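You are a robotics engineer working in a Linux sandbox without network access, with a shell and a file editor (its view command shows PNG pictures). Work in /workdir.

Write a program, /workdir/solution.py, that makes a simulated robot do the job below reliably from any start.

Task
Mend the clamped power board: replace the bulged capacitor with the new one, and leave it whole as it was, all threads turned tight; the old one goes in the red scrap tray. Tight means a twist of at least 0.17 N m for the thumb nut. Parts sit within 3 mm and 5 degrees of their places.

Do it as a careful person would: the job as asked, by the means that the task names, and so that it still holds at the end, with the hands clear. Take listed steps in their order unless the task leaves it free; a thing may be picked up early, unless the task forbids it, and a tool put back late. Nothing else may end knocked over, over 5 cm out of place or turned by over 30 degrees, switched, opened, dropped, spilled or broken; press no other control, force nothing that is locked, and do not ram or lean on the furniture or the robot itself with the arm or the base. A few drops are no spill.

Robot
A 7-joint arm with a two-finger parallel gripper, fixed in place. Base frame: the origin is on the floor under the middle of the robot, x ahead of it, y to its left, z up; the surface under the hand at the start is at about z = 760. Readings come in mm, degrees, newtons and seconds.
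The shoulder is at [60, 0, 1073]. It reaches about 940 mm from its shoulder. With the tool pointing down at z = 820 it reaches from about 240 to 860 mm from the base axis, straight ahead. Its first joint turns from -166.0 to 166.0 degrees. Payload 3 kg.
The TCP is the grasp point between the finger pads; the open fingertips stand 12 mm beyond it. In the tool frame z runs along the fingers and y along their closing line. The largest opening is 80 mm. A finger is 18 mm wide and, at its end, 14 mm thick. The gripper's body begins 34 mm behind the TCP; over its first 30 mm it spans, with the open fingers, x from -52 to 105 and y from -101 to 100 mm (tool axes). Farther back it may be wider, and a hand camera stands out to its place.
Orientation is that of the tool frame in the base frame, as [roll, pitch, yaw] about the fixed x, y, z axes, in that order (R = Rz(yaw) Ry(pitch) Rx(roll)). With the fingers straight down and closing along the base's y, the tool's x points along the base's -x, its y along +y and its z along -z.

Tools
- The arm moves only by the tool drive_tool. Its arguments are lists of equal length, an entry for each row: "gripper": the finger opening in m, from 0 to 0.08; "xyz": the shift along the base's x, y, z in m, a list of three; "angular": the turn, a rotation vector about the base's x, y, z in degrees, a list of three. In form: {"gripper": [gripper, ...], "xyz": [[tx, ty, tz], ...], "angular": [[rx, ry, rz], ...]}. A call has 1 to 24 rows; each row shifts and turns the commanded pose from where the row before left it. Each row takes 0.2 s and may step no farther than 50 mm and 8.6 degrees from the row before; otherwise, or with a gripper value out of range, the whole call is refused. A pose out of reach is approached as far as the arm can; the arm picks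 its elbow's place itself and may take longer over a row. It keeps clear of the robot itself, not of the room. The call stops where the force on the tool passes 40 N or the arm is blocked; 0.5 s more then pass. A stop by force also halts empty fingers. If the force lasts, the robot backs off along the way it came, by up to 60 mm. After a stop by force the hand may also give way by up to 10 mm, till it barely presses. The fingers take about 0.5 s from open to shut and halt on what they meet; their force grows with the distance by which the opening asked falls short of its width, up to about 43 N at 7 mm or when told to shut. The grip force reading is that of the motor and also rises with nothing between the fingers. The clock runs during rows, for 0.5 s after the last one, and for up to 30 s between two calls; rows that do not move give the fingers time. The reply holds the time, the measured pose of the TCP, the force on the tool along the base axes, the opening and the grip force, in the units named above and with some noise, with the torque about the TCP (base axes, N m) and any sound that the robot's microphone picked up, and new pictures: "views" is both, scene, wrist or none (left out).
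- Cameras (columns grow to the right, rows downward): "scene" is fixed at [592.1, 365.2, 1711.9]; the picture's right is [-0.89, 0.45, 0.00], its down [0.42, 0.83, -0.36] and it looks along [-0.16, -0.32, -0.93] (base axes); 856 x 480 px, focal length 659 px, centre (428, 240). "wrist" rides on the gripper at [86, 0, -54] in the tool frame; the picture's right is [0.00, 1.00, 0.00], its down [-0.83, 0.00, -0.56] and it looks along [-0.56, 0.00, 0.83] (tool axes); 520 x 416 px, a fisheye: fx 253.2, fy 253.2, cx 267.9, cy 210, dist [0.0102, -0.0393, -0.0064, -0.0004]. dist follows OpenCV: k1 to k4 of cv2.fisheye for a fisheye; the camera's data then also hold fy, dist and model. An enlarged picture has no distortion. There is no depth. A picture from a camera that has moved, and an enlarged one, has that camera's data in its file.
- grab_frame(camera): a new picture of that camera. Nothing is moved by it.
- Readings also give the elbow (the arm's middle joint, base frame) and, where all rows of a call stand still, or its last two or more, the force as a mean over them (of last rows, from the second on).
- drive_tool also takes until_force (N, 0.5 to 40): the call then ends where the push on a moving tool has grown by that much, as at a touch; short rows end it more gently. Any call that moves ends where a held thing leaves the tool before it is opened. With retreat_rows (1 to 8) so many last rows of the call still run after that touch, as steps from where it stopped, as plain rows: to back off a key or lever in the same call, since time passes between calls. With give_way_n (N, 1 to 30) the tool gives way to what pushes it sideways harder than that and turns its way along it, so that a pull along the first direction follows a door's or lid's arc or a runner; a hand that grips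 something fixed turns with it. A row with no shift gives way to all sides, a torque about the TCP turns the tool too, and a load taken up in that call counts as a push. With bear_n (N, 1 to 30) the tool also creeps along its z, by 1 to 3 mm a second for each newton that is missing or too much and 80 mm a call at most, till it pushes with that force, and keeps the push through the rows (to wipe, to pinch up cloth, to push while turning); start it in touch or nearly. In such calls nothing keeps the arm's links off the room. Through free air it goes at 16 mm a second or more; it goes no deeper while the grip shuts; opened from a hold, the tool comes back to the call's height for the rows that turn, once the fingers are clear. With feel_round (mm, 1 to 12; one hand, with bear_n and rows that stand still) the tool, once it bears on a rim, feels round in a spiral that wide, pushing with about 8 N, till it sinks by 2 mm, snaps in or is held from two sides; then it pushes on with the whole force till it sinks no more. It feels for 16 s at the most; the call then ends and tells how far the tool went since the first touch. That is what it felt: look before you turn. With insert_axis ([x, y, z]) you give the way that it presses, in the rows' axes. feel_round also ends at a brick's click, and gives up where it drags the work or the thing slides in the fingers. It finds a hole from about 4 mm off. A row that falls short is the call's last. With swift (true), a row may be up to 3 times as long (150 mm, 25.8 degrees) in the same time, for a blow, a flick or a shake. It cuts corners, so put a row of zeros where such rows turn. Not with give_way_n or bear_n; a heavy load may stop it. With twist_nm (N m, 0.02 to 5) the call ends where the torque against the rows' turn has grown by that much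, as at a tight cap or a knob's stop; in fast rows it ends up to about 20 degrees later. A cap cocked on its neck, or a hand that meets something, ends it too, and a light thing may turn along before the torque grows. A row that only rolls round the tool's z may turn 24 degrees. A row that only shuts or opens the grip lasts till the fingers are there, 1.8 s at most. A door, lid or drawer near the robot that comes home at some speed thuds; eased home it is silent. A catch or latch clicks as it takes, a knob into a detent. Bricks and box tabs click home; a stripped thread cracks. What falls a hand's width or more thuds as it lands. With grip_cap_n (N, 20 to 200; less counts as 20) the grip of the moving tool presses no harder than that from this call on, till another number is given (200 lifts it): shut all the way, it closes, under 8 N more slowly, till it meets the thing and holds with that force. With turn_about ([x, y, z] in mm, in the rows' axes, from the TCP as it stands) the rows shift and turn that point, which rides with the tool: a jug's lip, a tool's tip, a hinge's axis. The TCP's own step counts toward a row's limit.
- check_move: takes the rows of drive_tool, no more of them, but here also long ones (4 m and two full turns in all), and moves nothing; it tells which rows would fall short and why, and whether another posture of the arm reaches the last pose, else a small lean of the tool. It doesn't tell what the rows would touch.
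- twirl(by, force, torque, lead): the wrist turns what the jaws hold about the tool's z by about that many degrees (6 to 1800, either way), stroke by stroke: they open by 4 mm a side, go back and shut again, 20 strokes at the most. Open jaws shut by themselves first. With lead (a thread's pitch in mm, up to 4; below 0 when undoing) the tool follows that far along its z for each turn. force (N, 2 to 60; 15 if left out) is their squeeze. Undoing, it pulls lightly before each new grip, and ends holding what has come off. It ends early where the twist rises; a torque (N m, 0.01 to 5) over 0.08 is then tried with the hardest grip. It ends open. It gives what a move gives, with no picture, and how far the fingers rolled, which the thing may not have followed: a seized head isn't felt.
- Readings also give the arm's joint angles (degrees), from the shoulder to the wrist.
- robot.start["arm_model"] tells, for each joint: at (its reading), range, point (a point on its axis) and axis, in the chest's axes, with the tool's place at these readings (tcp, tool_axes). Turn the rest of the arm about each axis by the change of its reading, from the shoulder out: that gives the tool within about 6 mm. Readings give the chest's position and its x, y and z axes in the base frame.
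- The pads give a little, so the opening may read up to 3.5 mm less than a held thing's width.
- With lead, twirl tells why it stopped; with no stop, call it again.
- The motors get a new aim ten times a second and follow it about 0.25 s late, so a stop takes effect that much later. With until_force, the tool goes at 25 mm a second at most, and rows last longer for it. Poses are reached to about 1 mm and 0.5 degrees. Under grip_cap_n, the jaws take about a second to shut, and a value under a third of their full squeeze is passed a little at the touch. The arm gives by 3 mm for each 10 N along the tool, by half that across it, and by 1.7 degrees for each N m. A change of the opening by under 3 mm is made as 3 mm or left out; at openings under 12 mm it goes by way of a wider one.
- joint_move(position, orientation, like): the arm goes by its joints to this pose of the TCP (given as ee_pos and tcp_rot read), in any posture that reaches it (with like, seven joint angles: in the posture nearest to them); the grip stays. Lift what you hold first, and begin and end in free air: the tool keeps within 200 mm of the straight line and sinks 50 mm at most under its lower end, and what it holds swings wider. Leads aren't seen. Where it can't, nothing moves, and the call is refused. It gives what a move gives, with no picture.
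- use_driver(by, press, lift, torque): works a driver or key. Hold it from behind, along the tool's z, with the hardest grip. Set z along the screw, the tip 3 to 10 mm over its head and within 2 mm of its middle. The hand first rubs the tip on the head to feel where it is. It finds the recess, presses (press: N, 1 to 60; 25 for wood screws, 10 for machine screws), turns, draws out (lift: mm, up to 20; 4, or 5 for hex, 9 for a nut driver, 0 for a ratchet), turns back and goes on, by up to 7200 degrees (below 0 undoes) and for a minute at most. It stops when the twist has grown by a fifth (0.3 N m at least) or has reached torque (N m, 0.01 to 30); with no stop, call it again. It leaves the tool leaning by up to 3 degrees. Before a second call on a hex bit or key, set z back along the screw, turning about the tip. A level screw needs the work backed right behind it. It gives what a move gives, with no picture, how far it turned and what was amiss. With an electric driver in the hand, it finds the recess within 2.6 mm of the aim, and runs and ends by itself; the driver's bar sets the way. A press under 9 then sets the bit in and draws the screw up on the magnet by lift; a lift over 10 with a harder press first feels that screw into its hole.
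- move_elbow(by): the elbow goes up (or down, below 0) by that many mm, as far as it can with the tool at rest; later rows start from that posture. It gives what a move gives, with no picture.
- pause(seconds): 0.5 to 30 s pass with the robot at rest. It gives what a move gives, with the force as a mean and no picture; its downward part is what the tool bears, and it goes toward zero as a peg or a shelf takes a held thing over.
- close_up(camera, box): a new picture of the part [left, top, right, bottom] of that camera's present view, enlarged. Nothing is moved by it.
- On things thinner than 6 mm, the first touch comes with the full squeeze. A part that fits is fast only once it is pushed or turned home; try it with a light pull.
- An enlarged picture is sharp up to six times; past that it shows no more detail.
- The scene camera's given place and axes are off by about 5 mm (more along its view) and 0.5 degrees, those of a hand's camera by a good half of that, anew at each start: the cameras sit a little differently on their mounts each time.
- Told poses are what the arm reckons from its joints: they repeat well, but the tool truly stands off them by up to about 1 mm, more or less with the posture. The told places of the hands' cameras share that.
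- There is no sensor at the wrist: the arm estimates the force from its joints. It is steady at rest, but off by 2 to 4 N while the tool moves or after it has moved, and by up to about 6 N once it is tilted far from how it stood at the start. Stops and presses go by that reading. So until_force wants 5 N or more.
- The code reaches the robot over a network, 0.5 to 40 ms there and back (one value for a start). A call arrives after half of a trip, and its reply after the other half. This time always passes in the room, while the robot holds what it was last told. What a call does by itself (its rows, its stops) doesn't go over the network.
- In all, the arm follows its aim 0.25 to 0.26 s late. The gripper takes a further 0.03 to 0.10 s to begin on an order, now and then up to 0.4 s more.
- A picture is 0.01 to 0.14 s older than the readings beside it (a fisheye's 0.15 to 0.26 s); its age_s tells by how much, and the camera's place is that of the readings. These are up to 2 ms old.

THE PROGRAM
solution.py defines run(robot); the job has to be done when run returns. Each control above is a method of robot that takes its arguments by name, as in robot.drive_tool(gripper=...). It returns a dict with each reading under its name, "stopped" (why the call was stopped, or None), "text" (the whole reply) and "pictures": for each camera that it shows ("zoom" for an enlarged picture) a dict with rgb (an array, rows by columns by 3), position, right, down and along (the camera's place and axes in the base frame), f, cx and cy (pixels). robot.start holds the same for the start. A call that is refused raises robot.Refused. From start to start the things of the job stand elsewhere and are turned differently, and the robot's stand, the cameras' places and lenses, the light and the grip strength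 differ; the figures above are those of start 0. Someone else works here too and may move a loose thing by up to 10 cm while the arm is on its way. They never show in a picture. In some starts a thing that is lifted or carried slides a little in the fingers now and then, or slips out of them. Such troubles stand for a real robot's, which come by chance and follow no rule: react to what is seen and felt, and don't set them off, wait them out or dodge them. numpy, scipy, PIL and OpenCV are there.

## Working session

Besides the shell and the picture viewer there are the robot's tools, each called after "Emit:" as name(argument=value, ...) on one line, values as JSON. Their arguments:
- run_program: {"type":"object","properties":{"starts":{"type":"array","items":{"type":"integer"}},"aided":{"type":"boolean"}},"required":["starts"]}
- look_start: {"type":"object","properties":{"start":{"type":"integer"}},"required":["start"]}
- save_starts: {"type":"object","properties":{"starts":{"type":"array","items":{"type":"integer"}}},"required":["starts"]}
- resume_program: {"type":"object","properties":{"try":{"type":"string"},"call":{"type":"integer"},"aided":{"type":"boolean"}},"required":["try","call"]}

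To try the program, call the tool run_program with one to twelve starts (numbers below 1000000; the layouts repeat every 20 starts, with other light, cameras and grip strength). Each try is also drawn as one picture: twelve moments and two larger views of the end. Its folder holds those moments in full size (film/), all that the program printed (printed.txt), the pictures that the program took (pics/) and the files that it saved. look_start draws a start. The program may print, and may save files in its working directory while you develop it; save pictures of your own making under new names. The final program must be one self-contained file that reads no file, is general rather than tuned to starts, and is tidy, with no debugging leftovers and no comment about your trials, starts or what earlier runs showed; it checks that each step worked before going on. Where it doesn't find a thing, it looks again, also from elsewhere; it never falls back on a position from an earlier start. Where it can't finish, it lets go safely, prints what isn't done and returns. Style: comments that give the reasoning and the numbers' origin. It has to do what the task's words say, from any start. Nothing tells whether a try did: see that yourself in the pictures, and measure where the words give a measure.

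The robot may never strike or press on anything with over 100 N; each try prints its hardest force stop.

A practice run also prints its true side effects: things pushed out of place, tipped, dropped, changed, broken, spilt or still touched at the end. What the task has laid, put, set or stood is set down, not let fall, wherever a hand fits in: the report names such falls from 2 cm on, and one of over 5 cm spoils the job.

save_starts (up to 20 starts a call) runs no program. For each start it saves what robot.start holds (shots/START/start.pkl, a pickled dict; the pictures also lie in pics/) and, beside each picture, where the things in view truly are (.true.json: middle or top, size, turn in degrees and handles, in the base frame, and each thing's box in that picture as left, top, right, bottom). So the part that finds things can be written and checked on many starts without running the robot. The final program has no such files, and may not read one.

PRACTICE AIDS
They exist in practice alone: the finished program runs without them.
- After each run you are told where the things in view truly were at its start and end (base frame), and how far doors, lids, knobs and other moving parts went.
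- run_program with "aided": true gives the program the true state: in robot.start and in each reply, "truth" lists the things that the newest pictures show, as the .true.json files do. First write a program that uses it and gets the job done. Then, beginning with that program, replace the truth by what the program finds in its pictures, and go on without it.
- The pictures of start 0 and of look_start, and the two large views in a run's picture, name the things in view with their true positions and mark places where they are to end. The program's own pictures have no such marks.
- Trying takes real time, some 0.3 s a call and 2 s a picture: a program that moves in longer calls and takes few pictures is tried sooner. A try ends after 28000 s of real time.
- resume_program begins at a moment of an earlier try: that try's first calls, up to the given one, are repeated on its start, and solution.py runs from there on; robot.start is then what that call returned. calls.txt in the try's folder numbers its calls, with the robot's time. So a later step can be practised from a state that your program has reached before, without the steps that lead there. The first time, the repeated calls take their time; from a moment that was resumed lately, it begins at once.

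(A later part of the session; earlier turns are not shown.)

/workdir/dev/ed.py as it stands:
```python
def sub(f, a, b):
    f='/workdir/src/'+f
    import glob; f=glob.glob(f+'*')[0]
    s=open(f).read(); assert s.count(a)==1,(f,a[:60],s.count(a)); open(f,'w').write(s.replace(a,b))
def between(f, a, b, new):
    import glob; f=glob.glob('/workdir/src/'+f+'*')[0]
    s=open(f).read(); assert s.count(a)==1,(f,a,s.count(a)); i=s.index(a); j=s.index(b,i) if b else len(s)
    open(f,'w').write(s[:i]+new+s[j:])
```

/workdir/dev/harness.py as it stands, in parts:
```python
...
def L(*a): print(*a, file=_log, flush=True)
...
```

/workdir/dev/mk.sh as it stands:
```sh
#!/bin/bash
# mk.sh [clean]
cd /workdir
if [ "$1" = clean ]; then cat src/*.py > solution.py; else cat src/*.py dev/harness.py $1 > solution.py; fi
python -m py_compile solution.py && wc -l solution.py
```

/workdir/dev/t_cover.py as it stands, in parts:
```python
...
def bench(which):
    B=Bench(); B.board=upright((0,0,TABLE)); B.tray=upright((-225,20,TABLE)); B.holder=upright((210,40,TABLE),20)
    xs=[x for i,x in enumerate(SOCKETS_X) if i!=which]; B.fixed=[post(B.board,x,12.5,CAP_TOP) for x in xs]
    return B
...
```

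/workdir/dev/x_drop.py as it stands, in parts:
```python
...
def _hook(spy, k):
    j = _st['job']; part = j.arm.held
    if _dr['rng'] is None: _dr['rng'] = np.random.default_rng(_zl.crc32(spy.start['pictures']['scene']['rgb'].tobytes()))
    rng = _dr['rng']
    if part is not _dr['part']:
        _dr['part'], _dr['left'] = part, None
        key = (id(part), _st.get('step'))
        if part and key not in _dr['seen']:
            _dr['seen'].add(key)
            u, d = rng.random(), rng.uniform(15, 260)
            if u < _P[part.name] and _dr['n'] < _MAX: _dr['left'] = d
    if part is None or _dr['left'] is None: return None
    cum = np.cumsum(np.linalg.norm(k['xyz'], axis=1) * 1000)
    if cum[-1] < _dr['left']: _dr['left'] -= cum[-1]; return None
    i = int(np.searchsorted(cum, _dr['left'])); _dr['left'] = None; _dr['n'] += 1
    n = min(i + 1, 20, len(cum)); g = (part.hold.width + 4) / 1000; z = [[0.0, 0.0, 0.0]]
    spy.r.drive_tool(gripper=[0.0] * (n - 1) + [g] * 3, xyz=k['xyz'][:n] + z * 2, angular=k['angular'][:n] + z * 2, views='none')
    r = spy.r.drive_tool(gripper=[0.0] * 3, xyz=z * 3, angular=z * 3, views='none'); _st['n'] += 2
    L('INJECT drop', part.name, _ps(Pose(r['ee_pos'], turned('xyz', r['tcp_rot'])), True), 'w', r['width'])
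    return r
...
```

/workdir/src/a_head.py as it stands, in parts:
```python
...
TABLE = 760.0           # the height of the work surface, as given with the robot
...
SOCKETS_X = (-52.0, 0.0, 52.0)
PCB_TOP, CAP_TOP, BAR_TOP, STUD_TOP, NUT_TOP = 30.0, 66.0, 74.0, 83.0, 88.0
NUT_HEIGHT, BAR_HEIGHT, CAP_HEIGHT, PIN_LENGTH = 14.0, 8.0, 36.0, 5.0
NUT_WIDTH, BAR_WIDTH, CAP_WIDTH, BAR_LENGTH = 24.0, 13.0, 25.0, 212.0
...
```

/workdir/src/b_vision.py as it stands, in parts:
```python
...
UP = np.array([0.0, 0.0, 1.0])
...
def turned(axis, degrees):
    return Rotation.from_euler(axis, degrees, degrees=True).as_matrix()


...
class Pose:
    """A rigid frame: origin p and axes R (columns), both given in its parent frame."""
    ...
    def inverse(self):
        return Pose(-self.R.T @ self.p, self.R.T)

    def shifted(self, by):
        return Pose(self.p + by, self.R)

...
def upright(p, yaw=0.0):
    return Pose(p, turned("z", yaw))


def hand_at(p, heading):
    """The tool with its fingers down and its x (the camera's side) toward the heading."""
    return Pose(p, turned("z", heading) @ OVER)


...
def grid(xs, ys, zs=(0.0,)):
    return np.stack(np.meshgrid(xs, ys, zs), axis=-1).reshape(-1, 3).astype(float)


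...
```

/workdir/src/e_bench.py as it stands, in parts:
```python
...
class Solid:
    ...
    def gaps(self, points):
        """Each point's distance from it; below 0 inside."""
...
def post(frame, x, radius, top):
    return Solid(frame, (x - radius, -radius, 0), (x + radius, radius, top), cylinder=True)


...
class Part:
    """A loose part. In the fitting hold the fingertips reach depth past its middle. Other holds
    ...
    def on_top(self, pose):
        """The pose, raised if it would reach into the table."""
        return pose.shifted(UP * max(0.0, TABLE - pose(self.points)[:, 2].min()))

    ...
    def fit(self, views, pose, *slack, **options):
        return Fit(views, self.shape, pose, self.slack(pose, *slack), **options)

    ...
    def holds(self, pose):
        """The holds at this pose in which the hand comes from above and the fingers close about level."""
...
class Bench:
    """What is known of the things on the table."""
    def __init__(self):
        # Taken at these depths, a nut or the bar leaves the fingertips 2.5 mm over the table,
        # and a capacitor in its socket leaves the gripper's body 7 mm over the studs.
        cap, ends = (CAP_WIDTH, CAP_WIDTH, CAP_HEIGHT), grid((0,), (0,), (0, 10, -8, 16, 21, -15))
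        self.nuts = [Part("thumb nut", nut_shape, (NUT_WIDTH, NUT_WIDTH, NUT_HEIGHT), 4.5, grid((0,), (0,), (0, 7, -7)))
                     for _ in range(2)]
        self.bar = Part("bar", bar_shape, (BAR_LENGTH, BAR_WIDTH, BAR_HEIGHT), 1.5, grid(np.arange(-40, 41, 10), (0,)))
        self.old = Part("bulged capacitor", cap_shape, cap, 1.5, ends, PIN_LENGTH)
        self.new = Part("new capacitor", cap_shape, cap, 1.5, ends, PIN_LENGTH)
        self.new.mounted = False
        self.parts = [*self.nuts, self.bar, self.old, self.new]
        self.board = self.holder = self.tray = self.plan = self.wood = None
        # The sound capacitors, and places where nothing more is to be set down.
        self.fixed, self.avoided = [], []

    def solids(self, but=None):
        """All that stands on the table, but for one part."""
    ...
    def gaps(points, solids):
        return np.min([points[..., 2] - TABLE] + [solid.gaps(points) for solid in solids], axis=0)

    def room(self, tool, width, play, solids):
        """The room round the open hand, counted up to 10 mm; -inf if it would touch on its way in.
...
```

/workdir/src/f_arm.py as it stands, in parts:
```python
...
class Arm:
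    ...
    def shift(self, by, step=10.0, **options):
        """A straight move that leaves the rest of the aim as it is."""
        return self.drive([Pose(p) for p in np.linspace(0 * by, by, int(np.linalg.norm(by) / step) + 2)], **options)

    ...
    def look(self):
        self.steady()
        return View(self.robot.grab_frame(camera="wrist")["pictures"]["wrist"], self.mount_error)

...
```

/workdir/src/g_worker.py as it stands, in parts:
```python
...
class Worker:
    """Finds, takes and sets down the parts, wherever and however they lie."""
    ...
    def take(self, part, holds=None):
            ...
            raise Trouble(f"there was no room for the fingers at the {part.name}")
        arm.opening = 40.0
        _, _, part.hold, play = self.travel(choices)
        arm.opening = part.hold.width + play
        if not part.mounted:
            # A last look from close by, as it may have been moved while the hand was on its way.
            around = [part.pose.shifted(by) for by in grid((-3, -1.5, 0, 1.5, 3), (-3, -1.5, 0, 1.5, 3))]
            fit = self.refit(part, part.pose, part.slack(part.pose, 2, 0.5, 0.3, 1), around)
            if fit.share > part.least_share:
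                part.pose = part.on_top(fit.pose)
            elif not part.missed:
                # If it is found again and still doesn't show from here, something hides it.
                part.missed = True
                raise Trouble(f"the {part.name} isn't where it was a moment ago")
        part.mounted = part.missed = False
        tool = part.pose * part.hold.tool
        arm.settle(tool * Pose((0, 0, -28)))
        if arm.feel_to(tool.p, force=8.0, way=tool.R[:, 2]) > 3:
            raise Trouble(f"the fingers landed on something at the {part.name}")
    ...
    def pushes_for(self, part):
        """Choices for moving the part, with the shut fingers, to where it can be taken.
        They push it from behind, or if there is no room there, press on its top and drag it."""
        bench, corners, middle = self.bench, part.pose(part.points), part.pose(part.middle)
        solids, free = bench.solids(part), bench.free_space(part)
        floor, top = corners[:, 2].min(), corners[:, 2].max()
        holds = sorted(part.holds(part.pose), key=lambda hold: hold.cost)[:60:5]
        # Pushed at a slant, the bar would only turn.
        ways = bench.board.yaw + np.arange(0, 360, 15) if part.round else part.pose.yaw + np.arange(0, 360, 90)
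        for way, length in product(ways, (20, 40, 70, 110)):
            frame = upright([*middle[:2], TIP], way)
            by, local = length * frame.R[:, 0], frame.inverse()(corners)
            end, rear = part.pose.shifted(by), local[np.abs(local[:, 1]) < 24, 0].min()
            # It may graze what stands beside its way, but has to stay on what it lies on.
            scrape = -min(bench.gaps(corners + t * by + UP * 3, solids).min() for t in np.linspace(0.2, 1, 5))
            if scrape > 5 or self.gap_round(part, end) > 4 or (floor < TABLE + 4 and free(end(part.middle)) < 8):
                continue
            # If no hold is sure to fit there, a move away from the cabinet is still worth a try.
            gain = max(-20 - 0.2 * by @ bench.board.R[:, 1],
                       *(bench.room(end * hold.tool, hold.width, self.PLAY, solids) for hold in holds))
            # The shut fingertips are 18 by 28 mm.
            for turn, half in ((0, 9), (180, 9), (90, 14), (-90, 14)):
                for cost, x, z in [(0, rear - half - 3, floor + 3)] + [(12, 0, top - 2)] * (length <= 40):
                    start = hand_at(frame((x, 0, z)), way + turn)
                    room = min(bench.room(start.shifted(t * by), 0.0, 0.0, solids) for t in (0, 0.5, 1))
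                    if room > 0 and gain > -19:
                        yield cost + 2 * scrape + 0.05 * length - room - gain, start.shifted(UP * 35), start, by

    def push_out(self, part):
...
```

```bash
cd /workdir && nproc && cat > dev/t_barmc.py <<'E'
exec(open('/workdir/dev/v.py').read())
exec(open('/workdir/src/f_arm.py').read()); exec(open('/workdir/src/g_worker.py').read())
from multiprocessing import Pool
import time
def scene(seed):
    rng=np.random.default_rng(seed); which=rng.integers(3)
    B=Bench(); B.board=upright((0,0,TABLE)); B.tray=upright((-225,20,TABLE)); B.holder=upright((rng.uniform(180,260),rng.uniform(-70,60),TABLE),20)
    B.fixed=[post(B.board,x,12.5,CAP_TOP) for x in SOCKETS_X]
    B.nuts[0].pose=upright((rng.uniform(-40,140),-108,TABLE+14))
    B.free_space=lambda part:(lambda p:p[...,1]+150)
    bar=B.bar; bar.home=upright((0,0,TABLE+74)); S=B.solids(bar)
    while True:
        x,y,yaw=rng.uniform(-230,60),rng.uniform(-115,40),rng.normal(0,14); roll=90*(rng.random()<0.25)
        s=np.linspace(-106,106,107); F=upright((x,y,TABLE),yaw); w=6.5 if not roll else 4
        P=F(grid(s,(-w,0,w),np.arange(0,90,1.0))); ins=np.min([q.gaps(P) for q in S],axis=0)<=0
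        P0=F.inverse()(P[ins]); h=np.zeros(107)
        for p in P0: i=int(round((p[0]+106)/2)); h[i]=max(h[i],p[2])
        best=min((np.max(h-m*s),m) for m in np.linspace(-.45,.45,181))
        if abs(best[1])<0.4 and best[0]<70: break
    R=turned('xyz',(roll,-np.degrees(np.arctan(best[1])),yaw))
    bar.pose=Pose(np.array([x,y,TABLE+best[0]+(4 if not roll else 6.5)+0.2])-R@bar.middle,R); bar.pose=bar.on_top(bar.pose)
    return B,S,(x,y,yaw,np.degrees(np.arctan(best[1])),roll,best[0])
def one(seed):
    B,S,d=scene(seed); bar=B.bar; pose=bar.pose
    bar.slides=grid(np.arange(-90,91,10),(0,)); least=999
    for hold in sorted(bar.holds(pose),key=lambda h:abs(h.tool.p[0])):
        if B.room(pose*hold.tool,hold.width,4.0,S)>0: least=abs(hold.tool.p[0]); break
    n=-1
    if least>46:
        bar.slides=Bench().bar.slides
        W=Worker.__new__(Worker); W.bench=B; n=len(list(W.pushes_for(bar)))
    return (*d,least,n)
if __name__=='__main__':
    t=time.time()
    with Pool(2) as p: R=np.array(p.map(one,range(int(sys.argv[1])),2))
    print('t',round(time.time()-t),[(k,(R[:,6]<=k).mean().round(2)) for k in (46,66,76,86,96)])
    print('x y yaw pitch roll h least pushes'); print(R[R[:,6]>46].round().astype(int))
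E
timeout 550 python dev/t_barmc.py 160; sed -n 187,215p src/f_arm.py
```

```text
2
t 81 [(46, np.float64(0.89)), (66, np.float64(0.95)), (76, np.float64(0.97)), (86, np.float64(0.98)), (96, np.float64(0.99))]
x y yaw pitch roll h least pushes
[[-215  -64    0    0    0    0   65    4]
 [ -59  -59   -1    0    0    0   85    0]
 [  16  -61    1    0    0    0  999    0]
 [ -60  -80    0    0    0    0   59    4]
 [  41 -102    0    6    0   12   67   11]
 [  -2  -81  -11    0    0    0   92    2]
 [-207  -67    9    9    0   17   52   14]
 [  34  -79   10    0   90    0  999    6]
 [ -56  -85   -3    0    0    0   52    5]
 [  -7  -98    6    0    0    0   75    6]
 [  29  -98   -6    5   90   10   69   11]
 [ -81  -68    9   10    0   18   49   12]
 [  36  -71   12   10    0   19   61   13]
 [ -57  -78  -14    0    0    0   95    6]
 [  45 -101   -2   -5   90    9   48   10]
 [ -25   22   -2   -1   90   32   51    6]
 [  -5  -71   12   10    0   18   49   12]]
    def look_at(self, point, radius):
        """A close-up of a ball of this radius round point."""
        self.steady()
        self.lens.camera = (self.pose * self.mount).nudged(self.mount_error)
        size = np.array(self.lens.rgb.shape[1::-1])
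        # Past sixfold there is no more detail.
        half = np.clip(radius * self.lens.focal[0] / np.linalg.norm(point - self.lens.camera.p), size[0] / 12, 200)
        middle = np.clip(self.lens.project(point), half, size - half)
        box = [int(v) for v in (*(middle - half), *(middle + half))]
        return View(self.robot.close_up(camera="wrist", box=box)["pictures"]["zoom"], self.mount_error)
```

```bash
cd /workdir && python - <<'E'
exec(open('dev/ed.py').read())
sub('e_','''        self.bar = Part("bar", bar_shape, (BAR_LENGTH, BAR_WIDTH, BAR_HEIGHT), 1.5, grid(np.arange(-40, 41, 10), (0,)))
''','''        # Where the bar lies along the board, only its ends may be out of the studs' and capacitors' way.
        self.bar = Part("bar", bar_shape, (BAR_LENGTH, BAR_WIDTH, BAR_HEIGHT), 1.5, grid(np.arange(-90, 91, 10), (0,)))
''')
sub('g_','''            # The shut fingertips are 18 by 28 mm.
            for turn, half in ((0, 9), (180, 9), (90, 14), (-90, 14)):
                for cost, x, z in [(0, rear - half - 3, floor + 3)] + [(12, 0, top - 2)] * (length <= 40):
                    start = hand_at(frame((x, 0, z)), way + turn)
                    room = min(bench.room(start.shifted(t * by), 0.0, 0.0, solids) for t in (0, 0.5, 1))
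                    if room > 0 and gain > -19:
                        yield cost + 2 * scrape + 0.05 * length - room - gain, start.shifted(UP * 35), start, by
''','''            if gain <= -19:
                continue
            # The shut fingertips are 18 by 28 mm, so 7 mm aside they still meet the part's middle.
            for (turn, half), aside in product(((0, 9), (180, 9), (90, 14), (-90, 14)), (0, 7, -7)):
                for cost, x, z in [(0, rear - half - 3, floor + 3)] + [(12, 0, top - 2)] * (length <= 40):
                    start = hand_at(frame((x, aside, z)), way + turn)
                    room = min(bench.room(start.shifted(t * by), 0.0, 0.0, solids) for t in (0, 0.5, 1))
                    if room > 0:
                        cost += 2 * scrape + 0.05 * length + abs(aside) - room - gain
                        yield cost, start.shifted(UP * 35), start, by
''')
E
cat > dev/x_end.py <<'E'

# ---- practice only: takes the parked bar once by its very end
_tk0 = Worker.take; _en = set()
def _tk(s, part, *a):
    if part is s.bench.bar and not part.mounted and not _en:
        _en.add(1); holds = [h for h in part.holds(part.pose) if abs(h.tool.p[0]) > 84]; L('INJECT end hold', len(holds))
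        _tk0(s, part, holds); s.arm.look(); s.arm.shift(UP * 40); s.arm.look(); return
    return _tk0(s, part, *a)
Worker.take = _tk
E
dev/mk.sh dev/x_end.py; sed -i 's/bar.slides=Bench().bar.slides/pass/; s/if least>46:/if least>80:/; s/R\[R\[:,6\]>46\]/R[R[:,6]>80]/' dev/t_barmc.py; timeout 500 python dev/t_barmc.py 160
```

```text
1894 solution.py
t 76 [(46, np.float64(0.89)), (66, np.float64(0.95)), (76, np.float64(0.97)), (86, np.float64(0.98)), (96, np.float64(0.99))]
x y yaw pitch roll h least pushes
[[-59 -59  -1   0   0   0  85   0]
 [ 16 -61   1   0   0   0 999   0]
 [ -2 -81 -11   0   0   0  92   6]
 [ 34 -79  10   0  90   0 999  15]
 [-57 -78 -14   0   0   0  95  18]]
```

Emit:
run_program(starts=[48138,48131], aided=true)

```text
start 48138: the program ran to its end; ended at 1220 s after 460 calls; force stops 0; side effects: none; picture: runs/079_start48138/film.png
truly, at the start (base frame, mm): hold-down bar middle [410.0, 240.0, 830.0], turned -45.0 degrees; new capacitor middle [485.0, 66.0, 785.0], turned -59.0 degrees; thumb nut middle [344.0, 307.0, 841.0], turned -45.0 degrees; thumb nut middle [477.0, 174.0, 841.0], turned -45.0 degrees; bulged capacitor middle [410.0, 240.0, 806.0], turned -45.0 degrees; scrap top [265.0, 414.0, 764.0], turned -45.0 degrees; small parts cabinet middle [506.0, 491.0, 884.0], turned 135.0 degrees; red scrap tray middle [265.0, 414.0, 775.0], turned -45.0 degrees
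truly, at the end (base frame, mm): hold-down bar middle [411.0, 240.0, 830.0], turned -45.0 degrees; new capacitor middle [410.0, 240.0, 806.0], turned -45.0 degrees; thumb nut middle [344.0, 307.0, 841.0], turned 100.0 degrees; thumb nut middle [477.0, 174.0, 841.0], turned -119.0 degrees; bulged capacitor middle [252.0, 396.0, 776.0], turned -45.0 degrees; scrap top [265.0, 414.0, 764.0], turned -45.0 degrees; red scrap tray middle [265.0, 414.0, 775.0], turned -45.0 degrees; small parts cabinet middle [506.0, 491.0, 884.0], turned 135.0 degrees
Trying again: the bar isn't where it was a moment ago.
The board is mended.

start 48131: the program ran to its end; ended at 1459 s after 577 calls; force stops 0; side effects: none; picture: runs/079_start48131/film.png
truly, at the start (base frame, mm): hold-down bar middle [410.0, -220.0, 830.0], turned -90.0 degrees; new capacitor middle [369.0, -445.0, 785.0], turned -67.0 degrees; thumb nut middle [410.0, -126.0, 841.0], turned -90.0 degrees; thumb nut middle [410.0, -314.0, 841.0], turned -90.0 degrees; bulged capacitor middle [410.0, -220.0, 806.0], turned -90.0 degrees; scrap top [430.0, 5.0, 764.0], turned -90.0 degrees; capacitor holder middle [369.0, -445.0, 768.0], turned -67.0 degrees; small parts cabinet middle [655.0, -110.0, 884.0], turned 90.0 degrees; red scrap tray middle [430.0, 5.0, 775.0], turned -90.0 degrees
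truly, at the end (base frame, mm): hold-down bar middle [410.0, -220.0, 830.0], turned -90.0 degrees; new capacitor middle [410.0, -220.0, 806.0], turned -90.0 degrees; thumb nut middle [410.0, -126.0, 841.0], turned -112.0 degrees; thumb nut middle [410.0, -314.0, 841.0], turned 19.0 degrees; bulged capacitor middle [413.0, 4.0, 776.0], turned -90.0 degrees; scrap top [430.0, 5.0, 764.0], turned -90.0 degrees; red scrap tray middle [430.0, 5.0, 775.0], turned -90.0 degrees; small parts cabinet middle [655.0, -110.0, 884.0], turned 90.0 degrees
Trying again: the thumb nut slipped out of the fingers.
Trying again: the thumb nut slipped out of the fingers.
The board is mended.
```

```bash
cd /workdir && for r in 079_start48138 079_start48131; do echo == $r; n=$(grep -n "INJECT end" runs/$r/log.txt | cut -d: -f1); sed -n "$n,$((n+62))p" runs/$r/log.txt | cut -c1-190; done
```

```text
== 079_start48138
INJECT end hold 88
259 t663 go<travel<take<_tk<fetch<lay_bar (-244.7 -94.5 111.3|0.2 r0.2 p-0.2) F [0.0, -1.6, -1.5] w 40.3 0.1 q7 -65.0 E+8 g346  
260 t667 shift<feel_to<travel<take<_tk<fetch<lay_bar (-245.0 -94.1 47.2|0.0 r0.2 p-0.1) F [2.2, -1.3, -0.7] w 40.3 0.1 q7 -56.7 E-8 g333  
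261 t668 steady<look<refit<take<_tk<fetch<lay_bar (-245.0 -94.1 47.1|0.0 r0.2 p-0.1) F [2.3, -1.4, -0.7] w 22.1 0.1 q7 -56.7 E-8 g333  
262 grab_frame look<refit<take<_tk<fetch<lay_bar
      FIT  bar_shape [262] (-159.3 -95.2 8.2|-0.1 r0.0 p-0.0) d [0.62 2.81 0.1 ] hand [ 85.64  -1.27 -39.12] 0.54 {'end': 0.5, 'hole': 0.5, 'side': 0.59}
263 close_up look_at<refit<take<_tk<fetch<lay_bar
264 close_up look_at<refit<take<_tk<fetch<lay_bar
      FIT  bar_shape [262] (-159.4 -95.1 8.2|0.1 r0.0 p0.0) d [0.63 2.87 0.1 ] hand [ 85.6   -1.22 -39.12] 0.54 {'end': 0.5, 'hole': 0.5, 'side': 0.59}
!!! TROUBLE the bar isn't where it was a moment ago
265 t672 shift<rise_to<stand_clear (-245.0 -94.7 328.6|-0.1 r0.2 p-0.2) F [0.9, 0.4, -0.2] w 22.1 0.1 q7 -67.6 E+37 g445  
266 t674 by_joints<unwind<stand_clear (0.2 -29.3 329.5|-90.0 r-0.2 p0.1) F [1.5, -1.4, -0.7] w 22.1 0.0 q7 -12.4 E+4 g401  
268 t676 go<travel<view_from<face<is_still_at<find (-160.3 -96.5 112.2|-90.1 r0.1 p-0.2) F [-0.5, -0.5, -1.2] w 60.2 0.1 q7 7.5 E+24 g355  
269 t678 steady<look<is_still_at<find (-160.1 -96.1 112.7|-90.0 r-0.0 p-0.1) F [-0.8, -0.6, -0.7] w 60.2 0.0 q7 7.2 E+24 g355  
270 grab_frame look<is_still_at<find
      FIT  bar_shape [270] (-159.7 -95.7 7.9|-0.1 r0.0 p-0.1) d [-0.05 -0.29 -0.16] hand [  -0.56    0.38 -104.84] 1.00 {'end': 1.0, 'hole': 1.0, 'side': 1.0}
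    >> find bar (-159.7 -95.7 7.9|-0.1 r0.0 p-0.1) mid [-159.72  -95.72    3.9 ] cpu 0.2
    >> tip_over False cpu 0.0
272 t684 go<travel<take<_tk<fetch<lay_bar (-154.9 -95.9 110.8|-0.2 r0.2 p0.1) F [1.5, -1.7, -1.7] w 40.3 0.1 q7 -77.8 E+4 g354  
273 t688 shift<feel_to<travel<take<_tk<fetch<lay_bar (-155.5 -95.6 46.6|-0.2 r0.2 p0.1) F [-1.0, -1.6, -0.5] w 40.3 0.1 q7 -75.0 E-2 g347  
274 t689 steady<look<refit<take<_tk<fetch<lay_bar (-155.4 -95.7 46.6|-0.2 r0.2 p0.1) F [-0.9, -1.5, -0.6] w 22.1 0.1 q7 -75.0 E-2 g347  
275 grab_frame look<refit<take<_tk<fetch<lay_bar
276 close_up look_at<refit<take<_tk<fetch<lay_bar
277 close_up look_at<refit<take<_tk<fetch<lay_bar
      FIT  bar_shape [275] (-159.7 -95.2 7.6|0.1 r-0.0 p-0.1) d [ 0.35  0.32 -0.25] hand [ -4.21   0.27 -39.  ] 0.99 {'end': 1.0, 'hole': 0.96, 'side': 1.0}
278 t691 go<settle<take<_tk<fetch<lay_bar (-154.2 -95.8 41.8|-0.2 r-0.2 p-0.5) F [1.1, -2.4, -0.5] w 22.1 0.0 q7 -73.0 E-1 g344  
279 t692 go<settle<take<_tk<fetch<lay_bar (-155.2 -95.1 42.1|0.3 r0.2 p0.1) F [1.3, -1.7, -1.3] w 22.1 0.0 q7 -75.2 E-2 g346  
280 t694 go<settle<take<_tk<fetch<lay_bar (-155.2 -95.1 42.1|-0.2 r0.2 p0.1) F [1.2, -1.8, -0.6] w 22.1 0.0 q7 -74.7 E-2 g346  
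281 t697 shift<feel_to<take<_tk<fetch<lay_bar (-154.9 -95.0 14.3|-0.1 r0.2 p0.1) F [0.2, -2.2, 0.3] w 22.1 0.1 q7 -72.7 E-2 g345  
282 t698 grip<lift<take<_tk<fetch<lay_bar (-154.9 -94.8 15.0|-0.1 r0.2 p0.1) F [2.3, -2.7, 0.6] w 12.0 38.6 q7 -72.8 E-1 g345  
      TRUTH hold-down bar(-160 -95 4|0 t0)
283 t700 shift<lift<take<_tk<fetch<lay_bar (-155.0 -95.5 36.7|-0.1 r0.2 p0.1) F [0.7, -1.7, -2.1] w 12.0 38.5 q7 -73.8 E-2 g346  
      TRUTH hold-down bar(-160 -95 26|0 t0)
    >> take bar fitting w13.0 tool [5.  0.  6.5] [0. 0. 0.] cpu 3.8
285 t702 shift<rise_to<travel<lay_bar (-154.5 -95.7 116.0|-0.1 r-0.2 p0.0) F [1.1, -2.7, -1.6] w 12.0 39.0 q7 -77.6 E+4 g354  
      TRUTH hold-down bar(-160 -96 105|0 t0)
286 t703 go<travel<lay_bar (4.9 0.5 115.1|-0.4 r0.4 p0.0) F [0.3, -1.4, -2.3] w 12.0 39.3 q7 -101.4 E+1 g262  
      TRUTH hold-down bar(-1 1 102|-1 t1)
287 t704 steady<check_hold<lower_into<lay_bar (4.5 0.5 115.1|-0.4 r0.4 p0.0) F [0.7, -1.7, -2.4] w 12.0 39.0 q7 -101.4 E+1 g262  
288 grab_frame look<refit<check_hold<lower_into<lay_bar
289 close_up look_at<refit<check_hold<lower_into<lay_bar
290 close_up look_at<refit<check_hold<lower_into<lay_bar
      FIT  bar_shape [288] (-0.0 -0.4 105.2|-0.5 r0.2 p-0.5) d [-0.56 -0.83 -2.75] hand [-4.56 -0.99 -9.91] 0.89 {'end': 0.5, 'hole': 0.98, 'side': 0.97}
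    >> check_hold off nominal 3.6 mm 0.6 deg cpu 0.2
291 t705 go<lower_into<lay_bar (4.3 0.2 112.7|0.1 r0.3 p0.5) F [1.7, -1.1, -1.3] w 12.0 39.1 q7 -103.0 E+1 g261  
      TRUTH hold-down bar(-1 1 100|0 t0)
292 t706 steady<check_hold<lower_into<lay_bar (4.4 0.2 113.0|0.1 r0.4 p0.5) F [1.7, -1.0, -1.6] w 12.0 38.9 q7 -103.0 E+1 g261  
293 grab_frame look<refit<check_hold<lower_into<lay_bar
294 close_up look_at<refit<check_hold<lower_into<lay_bar
295 close_up look_at<refit<check_hold<lower_into<lay_bar
      FIT  bar_shape [293] (-0.2 -0.3 103.3|0.0 r0.2 p-0.0) d [0.37 0.23 0.12] hand [-4.46 -0.57 -9.8 ] 0.90 {'end': 0.5, 'hole': 1.0, 'side': 0.98}
    >> check_hold off nominal 3.4 mm 0.6 deg cpu 0.2
296 t708 go<settle<lower_into<lay_bar (4.2 1.1 103.8|0.1 r0.4 p0.5) F [0.7, -1.2, -1.9] w 12.0 39.4 q7 -103.5 E+3 g258  
      TRUTH hold-down bar(-1 1 91|0 t0)
297 t709 go<settle<lower_into<lay_bar (4.5 0.1 103.9|0.1 r-0.1 p0.4) F [-0.1, -1.7, -0.8] w 12.0 39.6 q7 -103.2 E+3 g258  
      TRUTH hold-down bar(-1 1 91|0 t0)
298 t710 go<settle<lower_into<lay_bar (4.6 1.3 103.1|0.1 r0.3 p0.5) F [1.4, -2.0, -0.1] w 12.0 38.9 q7 -103.5 E+3 g258  
      TRUTH hold-down bar(-1 1 90|0 t0)
299 t713 shift<feel_to<lower_into<lay_bar (5.0 1.6 83.4|0.1 r0.3 p0.5) F [1.0, -1.8, -0.2] w 12.0 38.2 q7 -104.9 E+6 g253  stopped in row 12: the force on the tool changed by as much as was 
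      TRUTH hold-down bar(-0 1 70|0 t0)
300 t715 grip<release<lay_bar (5.0 1.6 83.3|0.1 r0.3 p0.5) F [0.8, -1.8, 0.4] w 15.8 0.1 q7 -104.9 E+6 g253  
301 t716 grip<release<lay_bar (5.0 1.6 83.4|0.1 r0.3 p0.5) F [0.9, -1.9, 0.3] w 21.8 0.0 q7 -104.9 E+6 g253  
302 t717 shift<release<lay_bar (5.8 0.5 113.4|0.1 r0.3 p0.5) F [0.6, -1.8, -1.2] w 21.8 0.0 q7 -103.1 E+2 g261  
== 079_start48131
INJECT end hold 88
256 t682 go<travel<take<_tk<fetch<lay_bar (361.1 -85.5 112.0|-89.1 r0.1 p0.2) F [-1.0, 0.1, 0.5] w 40.1 0.0 q7 -64.7 E-8 g365  
257 t686 shift<feel_to<travel<take<_tk<fetch<lay_bar (361.6 -85.9 45.3|-89.4 r0.2 p0.1) F [0.1, -0.1, 1.7] w 40.1 0.0 q7 -64.3 E-7 g357  
258 t687 steady<look<refit<take<_tk<fetch<lay_bar (361.6 -85.9 45.3|-89.4 r0.1 p0.1) F [0.0, 0.0, 1.5] w 22.3 0.0 q7 -64.3 E-7 g356  
259 grab_frame look<refit<take<_tk<fetch<lay_bar
260 close_up look_at<refit<take<_tk<fetch<lay_bar
261 close_up look_at<refit<take<_tk<fetch<lay_bar
      FIT  bar_shape [259] (360.6 -0.7 7.8|-89.5 r-0.0 p-0.1) d [-0.01 -0.92 -0.07] hand [-85.21  -0.17 -37.72] 1.00 {'end': 1.0, 'hole': 1.0, 'side': 1.0}
262 t689 go<settle<take<_tk<fetch<lay_bar (360.4 -85.8 43.0|-89.4 r0.1 p0.1) F [0.0, 0.6, 2.6] w 22.3 0.0 q7 -64.2 E-7 g356  
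263 t690 go<settle<take<_tk<fetch<lay_bar (361.6 -85.5 42.1|-89.9 r0.2 p-0.4) F [1.4, 0.7, 2.1] w 22.3 0.1 q7 -63.3 E-7 g354  
264 t692 go<settle<take<_tk<fetch<lay_bar (361.1 -85.3 43.0|-89.4 r-0.3 p0.1) F [0.4, 1.1, 2.1] w 22.3 0.0 q7 -64.4 E-8 g356  
265 t695 shift<feel_to<take<_tk<fetch<lay_bar (361.9 -85.3 13.6|-89.4 r-0.3 p0.1) F [1.3, 1.8, -0.7] w 22.3 0.1 q7 -64.4 E-7 g355  
266 t696 grip<lift<take<_tk<fetch<lay_bar (361.9 -85.2 13.5|-89.4 r-0.3 p0.2) F [1.2, 1.8, -0.7] w 12.2 40.2 q7 -64.4 E-7 g355  
      TRUTH hold-down bar(361 -2 4|-89 t0)
267 t698 shift<lift<take<_tk<fetch<lay_bar (361.4 -85.5 36.2|-89.4 r-0.3 p0.0) F [0.3, 0.0, -1.2] w 12.2 39.6 q7 -64.4 E-7 g356  
      TRUTH hold-down bar(360 -2 27|-89 t0)
    >> take bar moving w13.0 tool [85.   0.   6.5] [0. 0. 0.] cpu 1.6
268 t699 steady<look<_tk<fetch<lay_bar (361.4 -85.5 36.0|-89.4 r-0.3 p0.0) F [0.3, 0.0, -1.1] w 12.2 39.5 q7 -64.4 E-7 g356  
      TRUTH hold-down bar(360 -2 26|-89 t0)
269 grab_frame look<_tk<fetch<lay_bar
270 t701 shift<_tk<fetch<lay_bar (361.9 -85.7 76.8|-89.3 r-0.4 p-0.0) F [-0.5, 0.9, -1.9] w 12.2 40.0 q7 -64.7 E-7 g360  
      TRUTH hold-down bar(361 -2 67|-89 t0)
271 t702 steady<look<_tk<fetch<lay_bar (361.9 -85.8 76.5|-89.4 r-0.4 p0.0) F [-0.5, 0.8, -2.1] w 12.2 39.7 q7 -64.7 E-6 g360  
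272 grab_frame look<_tk<fetch<lay_bar
274 t705 shift<rise_to<travel<set_down<park<fetch<lay_b (361.4 -85.3 114.0|-89.3 r-0.4 p-0.0) F [0.1, 0.0, 1.4] w 12.2 40.3 q7 -64.2 E-9 g367  
      TRUTH hold-down bar(360 -2 104|-89 t0)
275 t705 go<travel<set_down<park<fetch<lay_bar (360.1 -84.7 113.2|-89.8 r0.1 p0.5) F [-0.2, -0.5, 0.8] w 12.2 40.1 q7 -63.8 E-10 g366  
      TRUTH hold-down bar(360 -1 104|-90 t1)
276 t710 shift<feel_to<travel<set_down<park<fetch<lay_b (360.3 -84.6 33.4|-89.8 r0.2 p0.4) F [-0.5, 0.6, 0.5] w 12.2 40.3 q7 -63.5 E-9 g356  
      TRUTH hold-down bar(360 -1 24|-90 t1)
277 t713 shift<feel_to<set_down<park<fetch<lay_bar (359.8 -84.7 13.5|-89.9 r0.1 p0.4) F [1.1, 0.5, 3.3] w 12.2 40.2 q7 -63.4 E-8 g355  stopped in row 13: the force on the tool changed by as 
      TRUTH hold-down bar(359 -1 4|-90 t0)
278 t714 grip<release<set_down<park<fetch<lay_bar (359.8 -84.7 13.4|-89.9 r0.1 p0.4) F [1.2, 0.0, 2.2] w 16.2 0.0 q7 -63.4 E-8 g355  
279 t715 grip<release<set_down<park<fetch<lay_bar (359.8 -84.7 13.4|-89.9 r0.1 p0.4) F [1.2, 0.0, 2.3] w 22.3 0.1 q7 -63.4 E-8 g355  
280 t716 shift<release<set_down<park<fetch<lay_bar (359.8 -84.9 43.0|-89.9 r0.1 p0.4) F [1.8, 0.8, 0.5] w 22.3 0.0 q7 -63.6 E-9 g356  
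    >> park bar(360.0 -0.0 8.0|-90.1 r-0.0 p0.0) cpu 2.2
282 t718 shift<rise_to<travel<view_from<face<is_still_a (359.6 -85.0 111.6|-89.9 r0.1 p0.4) F [-0.1, 1.6, -1.8] w 60.2 0.2 q7 -64.1 E-8 g364  
283 t720 go<travel<view_from<face<is_still_at<find (360.2 0.5 111.9|-0.1 r-0.4 p0.2) F [-1.1, 1.6, -0.5] w 60.2 0.0 q7 -139.1 E-41 g321  
284 t721 steady<look<is_still_at<find (360.0 0.6 111.9|-0.2 r-0.3 p0.2) F [-1.0, 1.4, -0.7] w 60.2 0.1 q7 -139.0 E-41 g322  
285 grab_frame look<is_still_at<find
      FIT  bar_shape [285] (359.1 0.3 7.7|-89.7 r0.0 p0.0) d [-0.48  0.29 -0.26] hand [  -0.58    0.31 -104.21] 0.97 {'end': 1.0, 'hole': 0.93, 'side': 1.0}
    >> find bar (359.1 0.3 7.7|-89.7 r0.0 p0.0) mid [359.05   0.34   3.75] cpu 0.4
    >> tip_over False cpu 0.0
287 t727 go<travel<take<_tk<fetch<lay_bar (359.1 -5.3 111.9|-90.0 r0.1 p-0.1) F [0.3, 0.4, 0.0] w 40.1 0.0 q7 -57.1 E-9 g313  
288 t731 shift<feel_to<travel<take<_tk<fetch<lay_bar (359.3 -4.6 45.5|-89.7 r0.1 p-0.1) F [-0.2, -0.4, 0.6] w 40.1 0.0 q7 -57.1 E-9 g302  
289 t732 steady<look<refit<take<_tk<fetch<lay_bar (359.4 -4.6 45.5|-89.7 r0.1 p-0.1) F [-0.1, -0.4, 0.6] w 22.3 0.2 q7 -57.1 E-9 g302  
290 grab_frame look<refit<take<_tk<fetch<lay_bar
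291 close_up look_at<refit<take<_tk<fetch<lay_bar
292 close_up look_at<refit<take<_tk<fetch<lay_bar
      FIT  bar_shape [290] (359.5 -0.1 7.6|-89.8 r0.0 p-0.1) d [-0.43 -0.41 -0.17] hand [ -4.6    0.02 -37.96] 0.97 {'end': 1.0, 'hole': 0.91, 'side': 1.0}
293 t733 go<settle<take<_tk<fetch<lay_bar (359.2 -4.5 42.6|-89.7 r0.1 p-0.1) F [1.3, 1.4, 1.1] w 22.3 0.0 q7 -57.1 E-8 g301  
294 t735 go<settle<take<_tk<fetch<lay_bar (359.4 -5.3 42.8|-89.7 r0.1 p-0.1) F [0.4, 2.0, 1.1] w 22.3 0.1 q7 -57.2 E-8 g302  
295 t738 shift<feel_to<take<_tk<fetch<lay_bar (359.7 -5.4 13.6|-89.7 r0.1 p-0.1) F [0.7, 0.3, 1.6] w 22.3 0.0 q7 -57.1 E-8 g300  
296 t739 grip<lift<take<_tk<fetch<lay_bar (359.7 -5.3 13.5|-89.7 r0.1 p-0.1) F [0.7, 0.5, 1.8] w 12.2 39.7 q7 -57.1 E-8 g300  
297 t741 shift<lift<take<_tk<fetch<lay_bar (358.9 -5.7 36.1|-89.7 r0.1 p-0.1) F [0.8, 1.4, 1.2] w 12.2 39.9 q7 -57.2 E-8 g301  
      TRUTH hold-down bar(359 -1 27|-90 t0)
    >> take bar fitting w13.0 tool [5.  0.  6.5] [0. 0. 0.] cpu 2.6
      TRUTH hold-down bar(359 -1 26|-90 t0)
299 t743 shift<rise_to<travel<lay_bar (359.0 -6.0 114.0|-89.7 r0.1 p-0.1) F [-0.2, 2.2, -0.1] w 12.2 40.4 q7 -57.7 E-7 g313  
      TRUTH hold-down bar(359 -2 104|-90 t0)
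300 t746 go<travel<lay_bar (5.2 0.3 114.9|0.1 r-0.4 p0.1) F [0.8, 0.8, -0.3] w 12.2 40.2 q7 -122.2 E-1 g248  
      TRUTH hold-down bar(-0 0 105|0 t1)
301 t747 steady<check_hold<lower_into<lay_bar (5.3 0.3 114.8|-0.0 r-0.3 p0.1) F [0.8, 0.9, -0.7] w 12.2 39.9 q7 -122.1 E-1 g249  
```

```bash
cd /workdir && cp runs/079_start48138/f0262.jpg dev/t.jpg; grep -n "TROUBLE" -B6 -A3 runs/079_start48131/log.txt | cut -c1-200; grep -n "class Outline" -A32 src/b_vision.py; grep -n "def sees\|def shows\|def project" -A14 src/b_vision.py
```

```text
430-      TRUTH thumb nut(201 41 30|131 t1)
431-    >> take thumb nut fitting w24.0 tool [0.  0.  0.5] [  -0.   -0. -120.] cpu 4.1
432-341 t794 shift<rise_to<travel<screw_on (198.8 41.5 112.8|150.0 r0.2 p-0.2) F [-0.9, 1.5, -0.1] w 21.8 39.9 q7 62.4 E+43 g193  
433-      TRUTH thumb nut(200 40 106|131 t1)
434-342 t797 go<travel<screw_on (140.7 18.7 116.8|-143.4 r0.2 p0.3) F [-0.2, 0.4, -0.9] w 0.0 29.6 q7 4.8 E+18 g217 {'heard': 'thud'} stopped in row 9: the held thing left the tool; the commanded pose
435-      TRUTH thumb nut(154 23 7|-178 t0)
436:!!! TROUBLE the thumb nut slipped out of the fingers
437-343 t799 shift<rise_to<stand_clear (140.3 18.3 329.7|-143.5 r0.1 p0.2) F [0.4, 0.1, -0.2] w 0.0 29.1 q7 11.1 E-10 g357  
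438-344 t801 by_joints<unwind<stand_clear (-0.6 -30.1 329.8|-89.8 r0.1 p0.1) F [-0.6, 0.6, 0.5] w 0.0 29.4 q7 -34.9 E+3 g393  
439-346 t803 go<travel<view_from<face<recognise<find (141.6 18.4 112.5|-90.0 r-0.2 p-0.2) F [-0.4, 1.6, 0.7] w 59.8 0.1 q7 -45.9 E+6 g218  
--
465-      TRUTH thumb nut(154 24 29|-178 t0)
466-    >> take thumb nut fitting w24.0 tool [0.  0.  0.5] [ 0.  0. 75.] cpu 10.5
467-370 t857 shift<rise_to<travel<screw_on (154.2 23.1 114.0|-14.5 r-0.3 p-0.3) F [0.7, 0.6, -0.8] w 22.1 39.9 q7 -118.3 E-6 g218  
468-      TRUTH thumb nut(154 23 107|-178 t0)
469-371 t858 go<travel<screw_on (118.5 9.7 117.1|-41.8 r-0.0 p-0.3) F [-0.8, 0.6, -0.2] w 0.0 31.7 q7 -90.5 E-1 g232 {'heard': 'thud'} stopped in row 4: the held thing left the tool; the commanded pos
470-      TRUTH thumb nut(333 48 20|-154 t56)
471:!!! TROUBLE the thumb nut slipped out of the fingers
472-372 t860 shift<rise_to<stand_clear (118.4 9.6 329.7|-41.7 r-0.0 p-0.2) F [-0.1, 1.5, -0.2] w 0.0 31.1 q7 -91.3 E-0 g361  
473-      TRUTH thumb nut(331 62 11|-174 t90)
474-373 t862 by_joints<unwind<stand_clear (-0.6 -29.6 329.6|-90.2 r0.1 p0.0) F [0.3, 1.0, 1.3] w 0.0 31.1 q7 -34.6 E+4 g392  
158:class Outline:
159-    """A shape's edges as one view shows them at one pose, flattened into arrays."""
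160-
161-    def __init__(self, view, shape, pose):
162-        edges = shape(pose.inverse()(view.camera.p))
163-        names = np.concatenate([[e.name] * len(e.points) for e in edges])
164-        signs = np.concatenate([[e.sign] * len(e.points) for e in edges])
165-        points = np.vstack([e.points for e in edges])
166-        pixels = view.project(pose(points))
167-        along = view.project(pose(points + 0.1 * np.vstack([e.tangents for e in edges]))) - pixels
168-        seen = view.shows(pixels)
169-        along = along[seen]
170-        self.view, self.all_names = view, names
171-        self.names, self.signs, self.points, self.pixels = names[seen], signs[seen], points[seen], pixels[seen]
172-        self.normals = unit(np.column_stack([-along[:, 1], along[:, 0]]))
173-
174-    def contrast(self, shifts, width):
175-        """The step in colour across each edge point, moved by shifts (points x tries x 2).
176-        It is taken relative to the brightness there, so that it doesn't depend on the light."""
177-        at = self.pixels[:, None] + shifts
178-        across = width * self.normals[:, None]
179-        right, left = self.view.sample(at + across, 0.6 * width), self.view.sample(at - across, 0.6 * width)
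180-        step, signs = right - left, self.signs[:, None]
181-        size = np.where(signs == 0, np.sqrt((step ** 2).mean(axis=2)), signs * step.mean(axis=2))
182-        return size, size / (25.0 + 0.5 * (right + left).mean(axis=2))
183-
184-    def matches(self, reach):
185-        """For each point: how far along its normal the picture's edge lies, and how clear it is."""
186-        offsets = np.linspace(-reach, reach, 4 * int(reach) + 1)
187-        size, relative = self.contrast(self.normals[:, None] * offsets[:, None], max(1.2, reach / 6))
188-        peak = (size[:, 1:-1] >= size[:, :-2]) & (size[:, 1:-1] > size[:, 2:])
189-        clear = np.clip(relative[:, 1:-1], 0, None)
190-        clear = peak * clear / (clear + 0.15)
108:    def project(self, points):
109-        local = self.camera.inverse()(points)
110-        xy, z = local[..., :2], local[..., 2:]
111-        if self.data.get("model") == "fisheye":
112-            r = np.maximum(np.linalg.norm(xy, axis=-1, keepdims=True), 1e-9)
113-            # The lens shows nothing past 1.25 rad, and its polynomial folds back there.
114-            a = np.arctan2(r, z)
115-            bent = a * np.polyval([*self.data["dist"][::-1], 1.0], a * a)
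116-            xy = xy * np.where(a < 1.25, bent, 9.0) / r
117-        else:
118-            xy = xy / np.maximum(z, 1e-3)
119-        return xy * self.focal + self.centre
120-
121:    def shows(self, pixels, margin=2):
122-        size = np.array(self.rgb.shape[1::-1])
123-        return np.all((pixels >= margin) & (pixels < size - margin), axis=-1)
124-
125-    def sample(self, pixels, blur=0.7):
126-        """Colours at pixels (an array rows x columns x 2)."""
127-        if blur not in self.blurred:
128-            self.blurred[blur] = cv2.GaussianBlur(self.rgb, (0, 0), blur)
129-        # OpenCV has a pixel's middle at whole numbers, the camera's data at halves.
130-        at = np.clip(pixels - 0.5, -9999, 9999).astype(np.float32)
131-        return cv2.remap(self.blurred[blur], at, None, cv2.INTER_LINEAR, borderMode=cv2.BORDER_REPLICATE)
132-
133-    def colours(self, points, blur=0.7):
134-        """Colours at a list of points in the room, and which of them lie in the picture."""
135-        pixels = self.project(points)
```

View /workdir/dev/t.jpg

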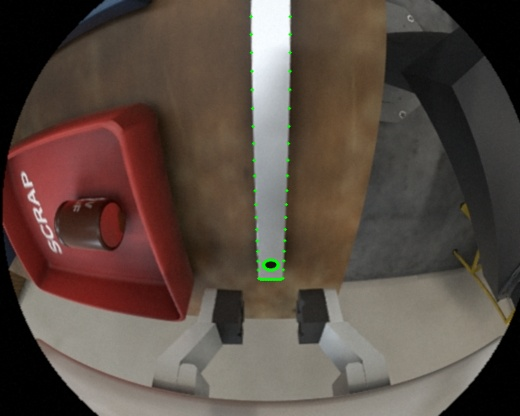

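```bash
cd /workdir && grep -n "^class Fit" -A52 src/b_vision.py
```

```text
217:class Fit:
218-    """Pulls a shape's outline onto the edges in one or more views. slack tells how far the
219-    pose may well be from the guess: mm along and degrees about its own axes, 0 for fixed."""
220-
221-    def __init__(self, views, shape, guess, slack, reaches=(14, 10, 7, 5, 3, 3, 2)):
222-        slack = np.array(slack, float)
223-        free = np.eye(6)[slack > 0] * slack
224-        x = np.zeros(len(free))
225-        for reach in reaches:
226-            outlines = [Outline(view, shape, guess.nudged(x @ free)) for view in views]
227-            self.outlines = [o for o in outlines if len(o.points) >= 10]
228-            if not self.outlines:
229-                self.pose, self.share, self.shares = guess, 0.0, {}
230-                return
231-            offsets, clear = map(np.concatenate, zip(*(o.matches(reach) for o in self.outlines)))
232-            slopes = np.column_stack([self.moved(guess.nudged(x @ free + 0.01 * unit(f))) * 100 * np.linalg.norm(f)
233-                                      for f in free])
234-            step = np.zeros(len(free))
235-            for _ in range(5):
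236-                # Edge points err together, so each one counts as if it were good to 2 px only.
237-                weights = clear / (1 + ((offsets - slopes @ step) / (0.3 * reach)) ** 2) ** 2 / 4
238-                weighted = slopes.T * weights
239-                step = np.linalg.solve(weighted @ slopes + np.eye(len(free)), weighted @ offsets - x)
240-            x = x + step
241-        self.pose = guess.nudged(x @ free)
242-        on_edge = (clear > 0) & (np.abs(offsets - slopes @ step) < 1.5)
243-        names = np.concatenate([o.names for o in self.outlines])
244-        all_names = np.concatenate([o.all_names for o in outlines])
245-        self.share = on_edge.sum() / len(all_names)
246-        self.shares = {n: on_edge[names == n].sum() / (all_names == n).sum() for n in set(all_names)}
247-
248-    def moved(self, pose):
249-        """How far the outlines' points go along their normals when the shape takes this pose."""
250-        return np.concatenate([((o.view.project(pose(o.points)) - o.pixels) * o.normals).sum(axis=1)
251-                               for o in self.outlines])
252-
253-
254-def best_of(fits):
255-    return max(fits, key=lambda fit: fit.share)
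```

```bash
cd /workdir && python - <<'E'
exec(open('dev/ed.py').read())
sub('b_','''                self.pose, self.share, self.shares = guess, 0.0, {}
''','''                self.pose, self.share, self.shares, self.in_view = guess, 0.0, {}, 0.0
''')
sub('b_','''        self.share = on_edge.sum() / len(all_names)
''','''        self.share, self.in_view = on_edge.sum() / len(all_names), len(names) / len(all_names)
''')
sub('g_','''            if fit.share > part.least_share:
                part.pose = part.on_top(fit.pose)
''','''            # From over one end of the bar, as little as half of it is in the picture.
            if fit.share > part.least_share * max(0.5, fit.in_view):
                part.pose = part.on_top(fit.pose)
''')
E
sed -e "s/^_P = .*/_P = {'thumb nut': 0, 'bar': 1, 'bulged capacitor': 0, 'new capacitor': 0}/" -e "s/rng.uniform(15, 260)/rng.uniform(110, 290)/" dev/x_drop.py > dev/x_dropbar.py; dev/mk.sh dev/x_dropbar.py
```

```text
1918 solution.py
```

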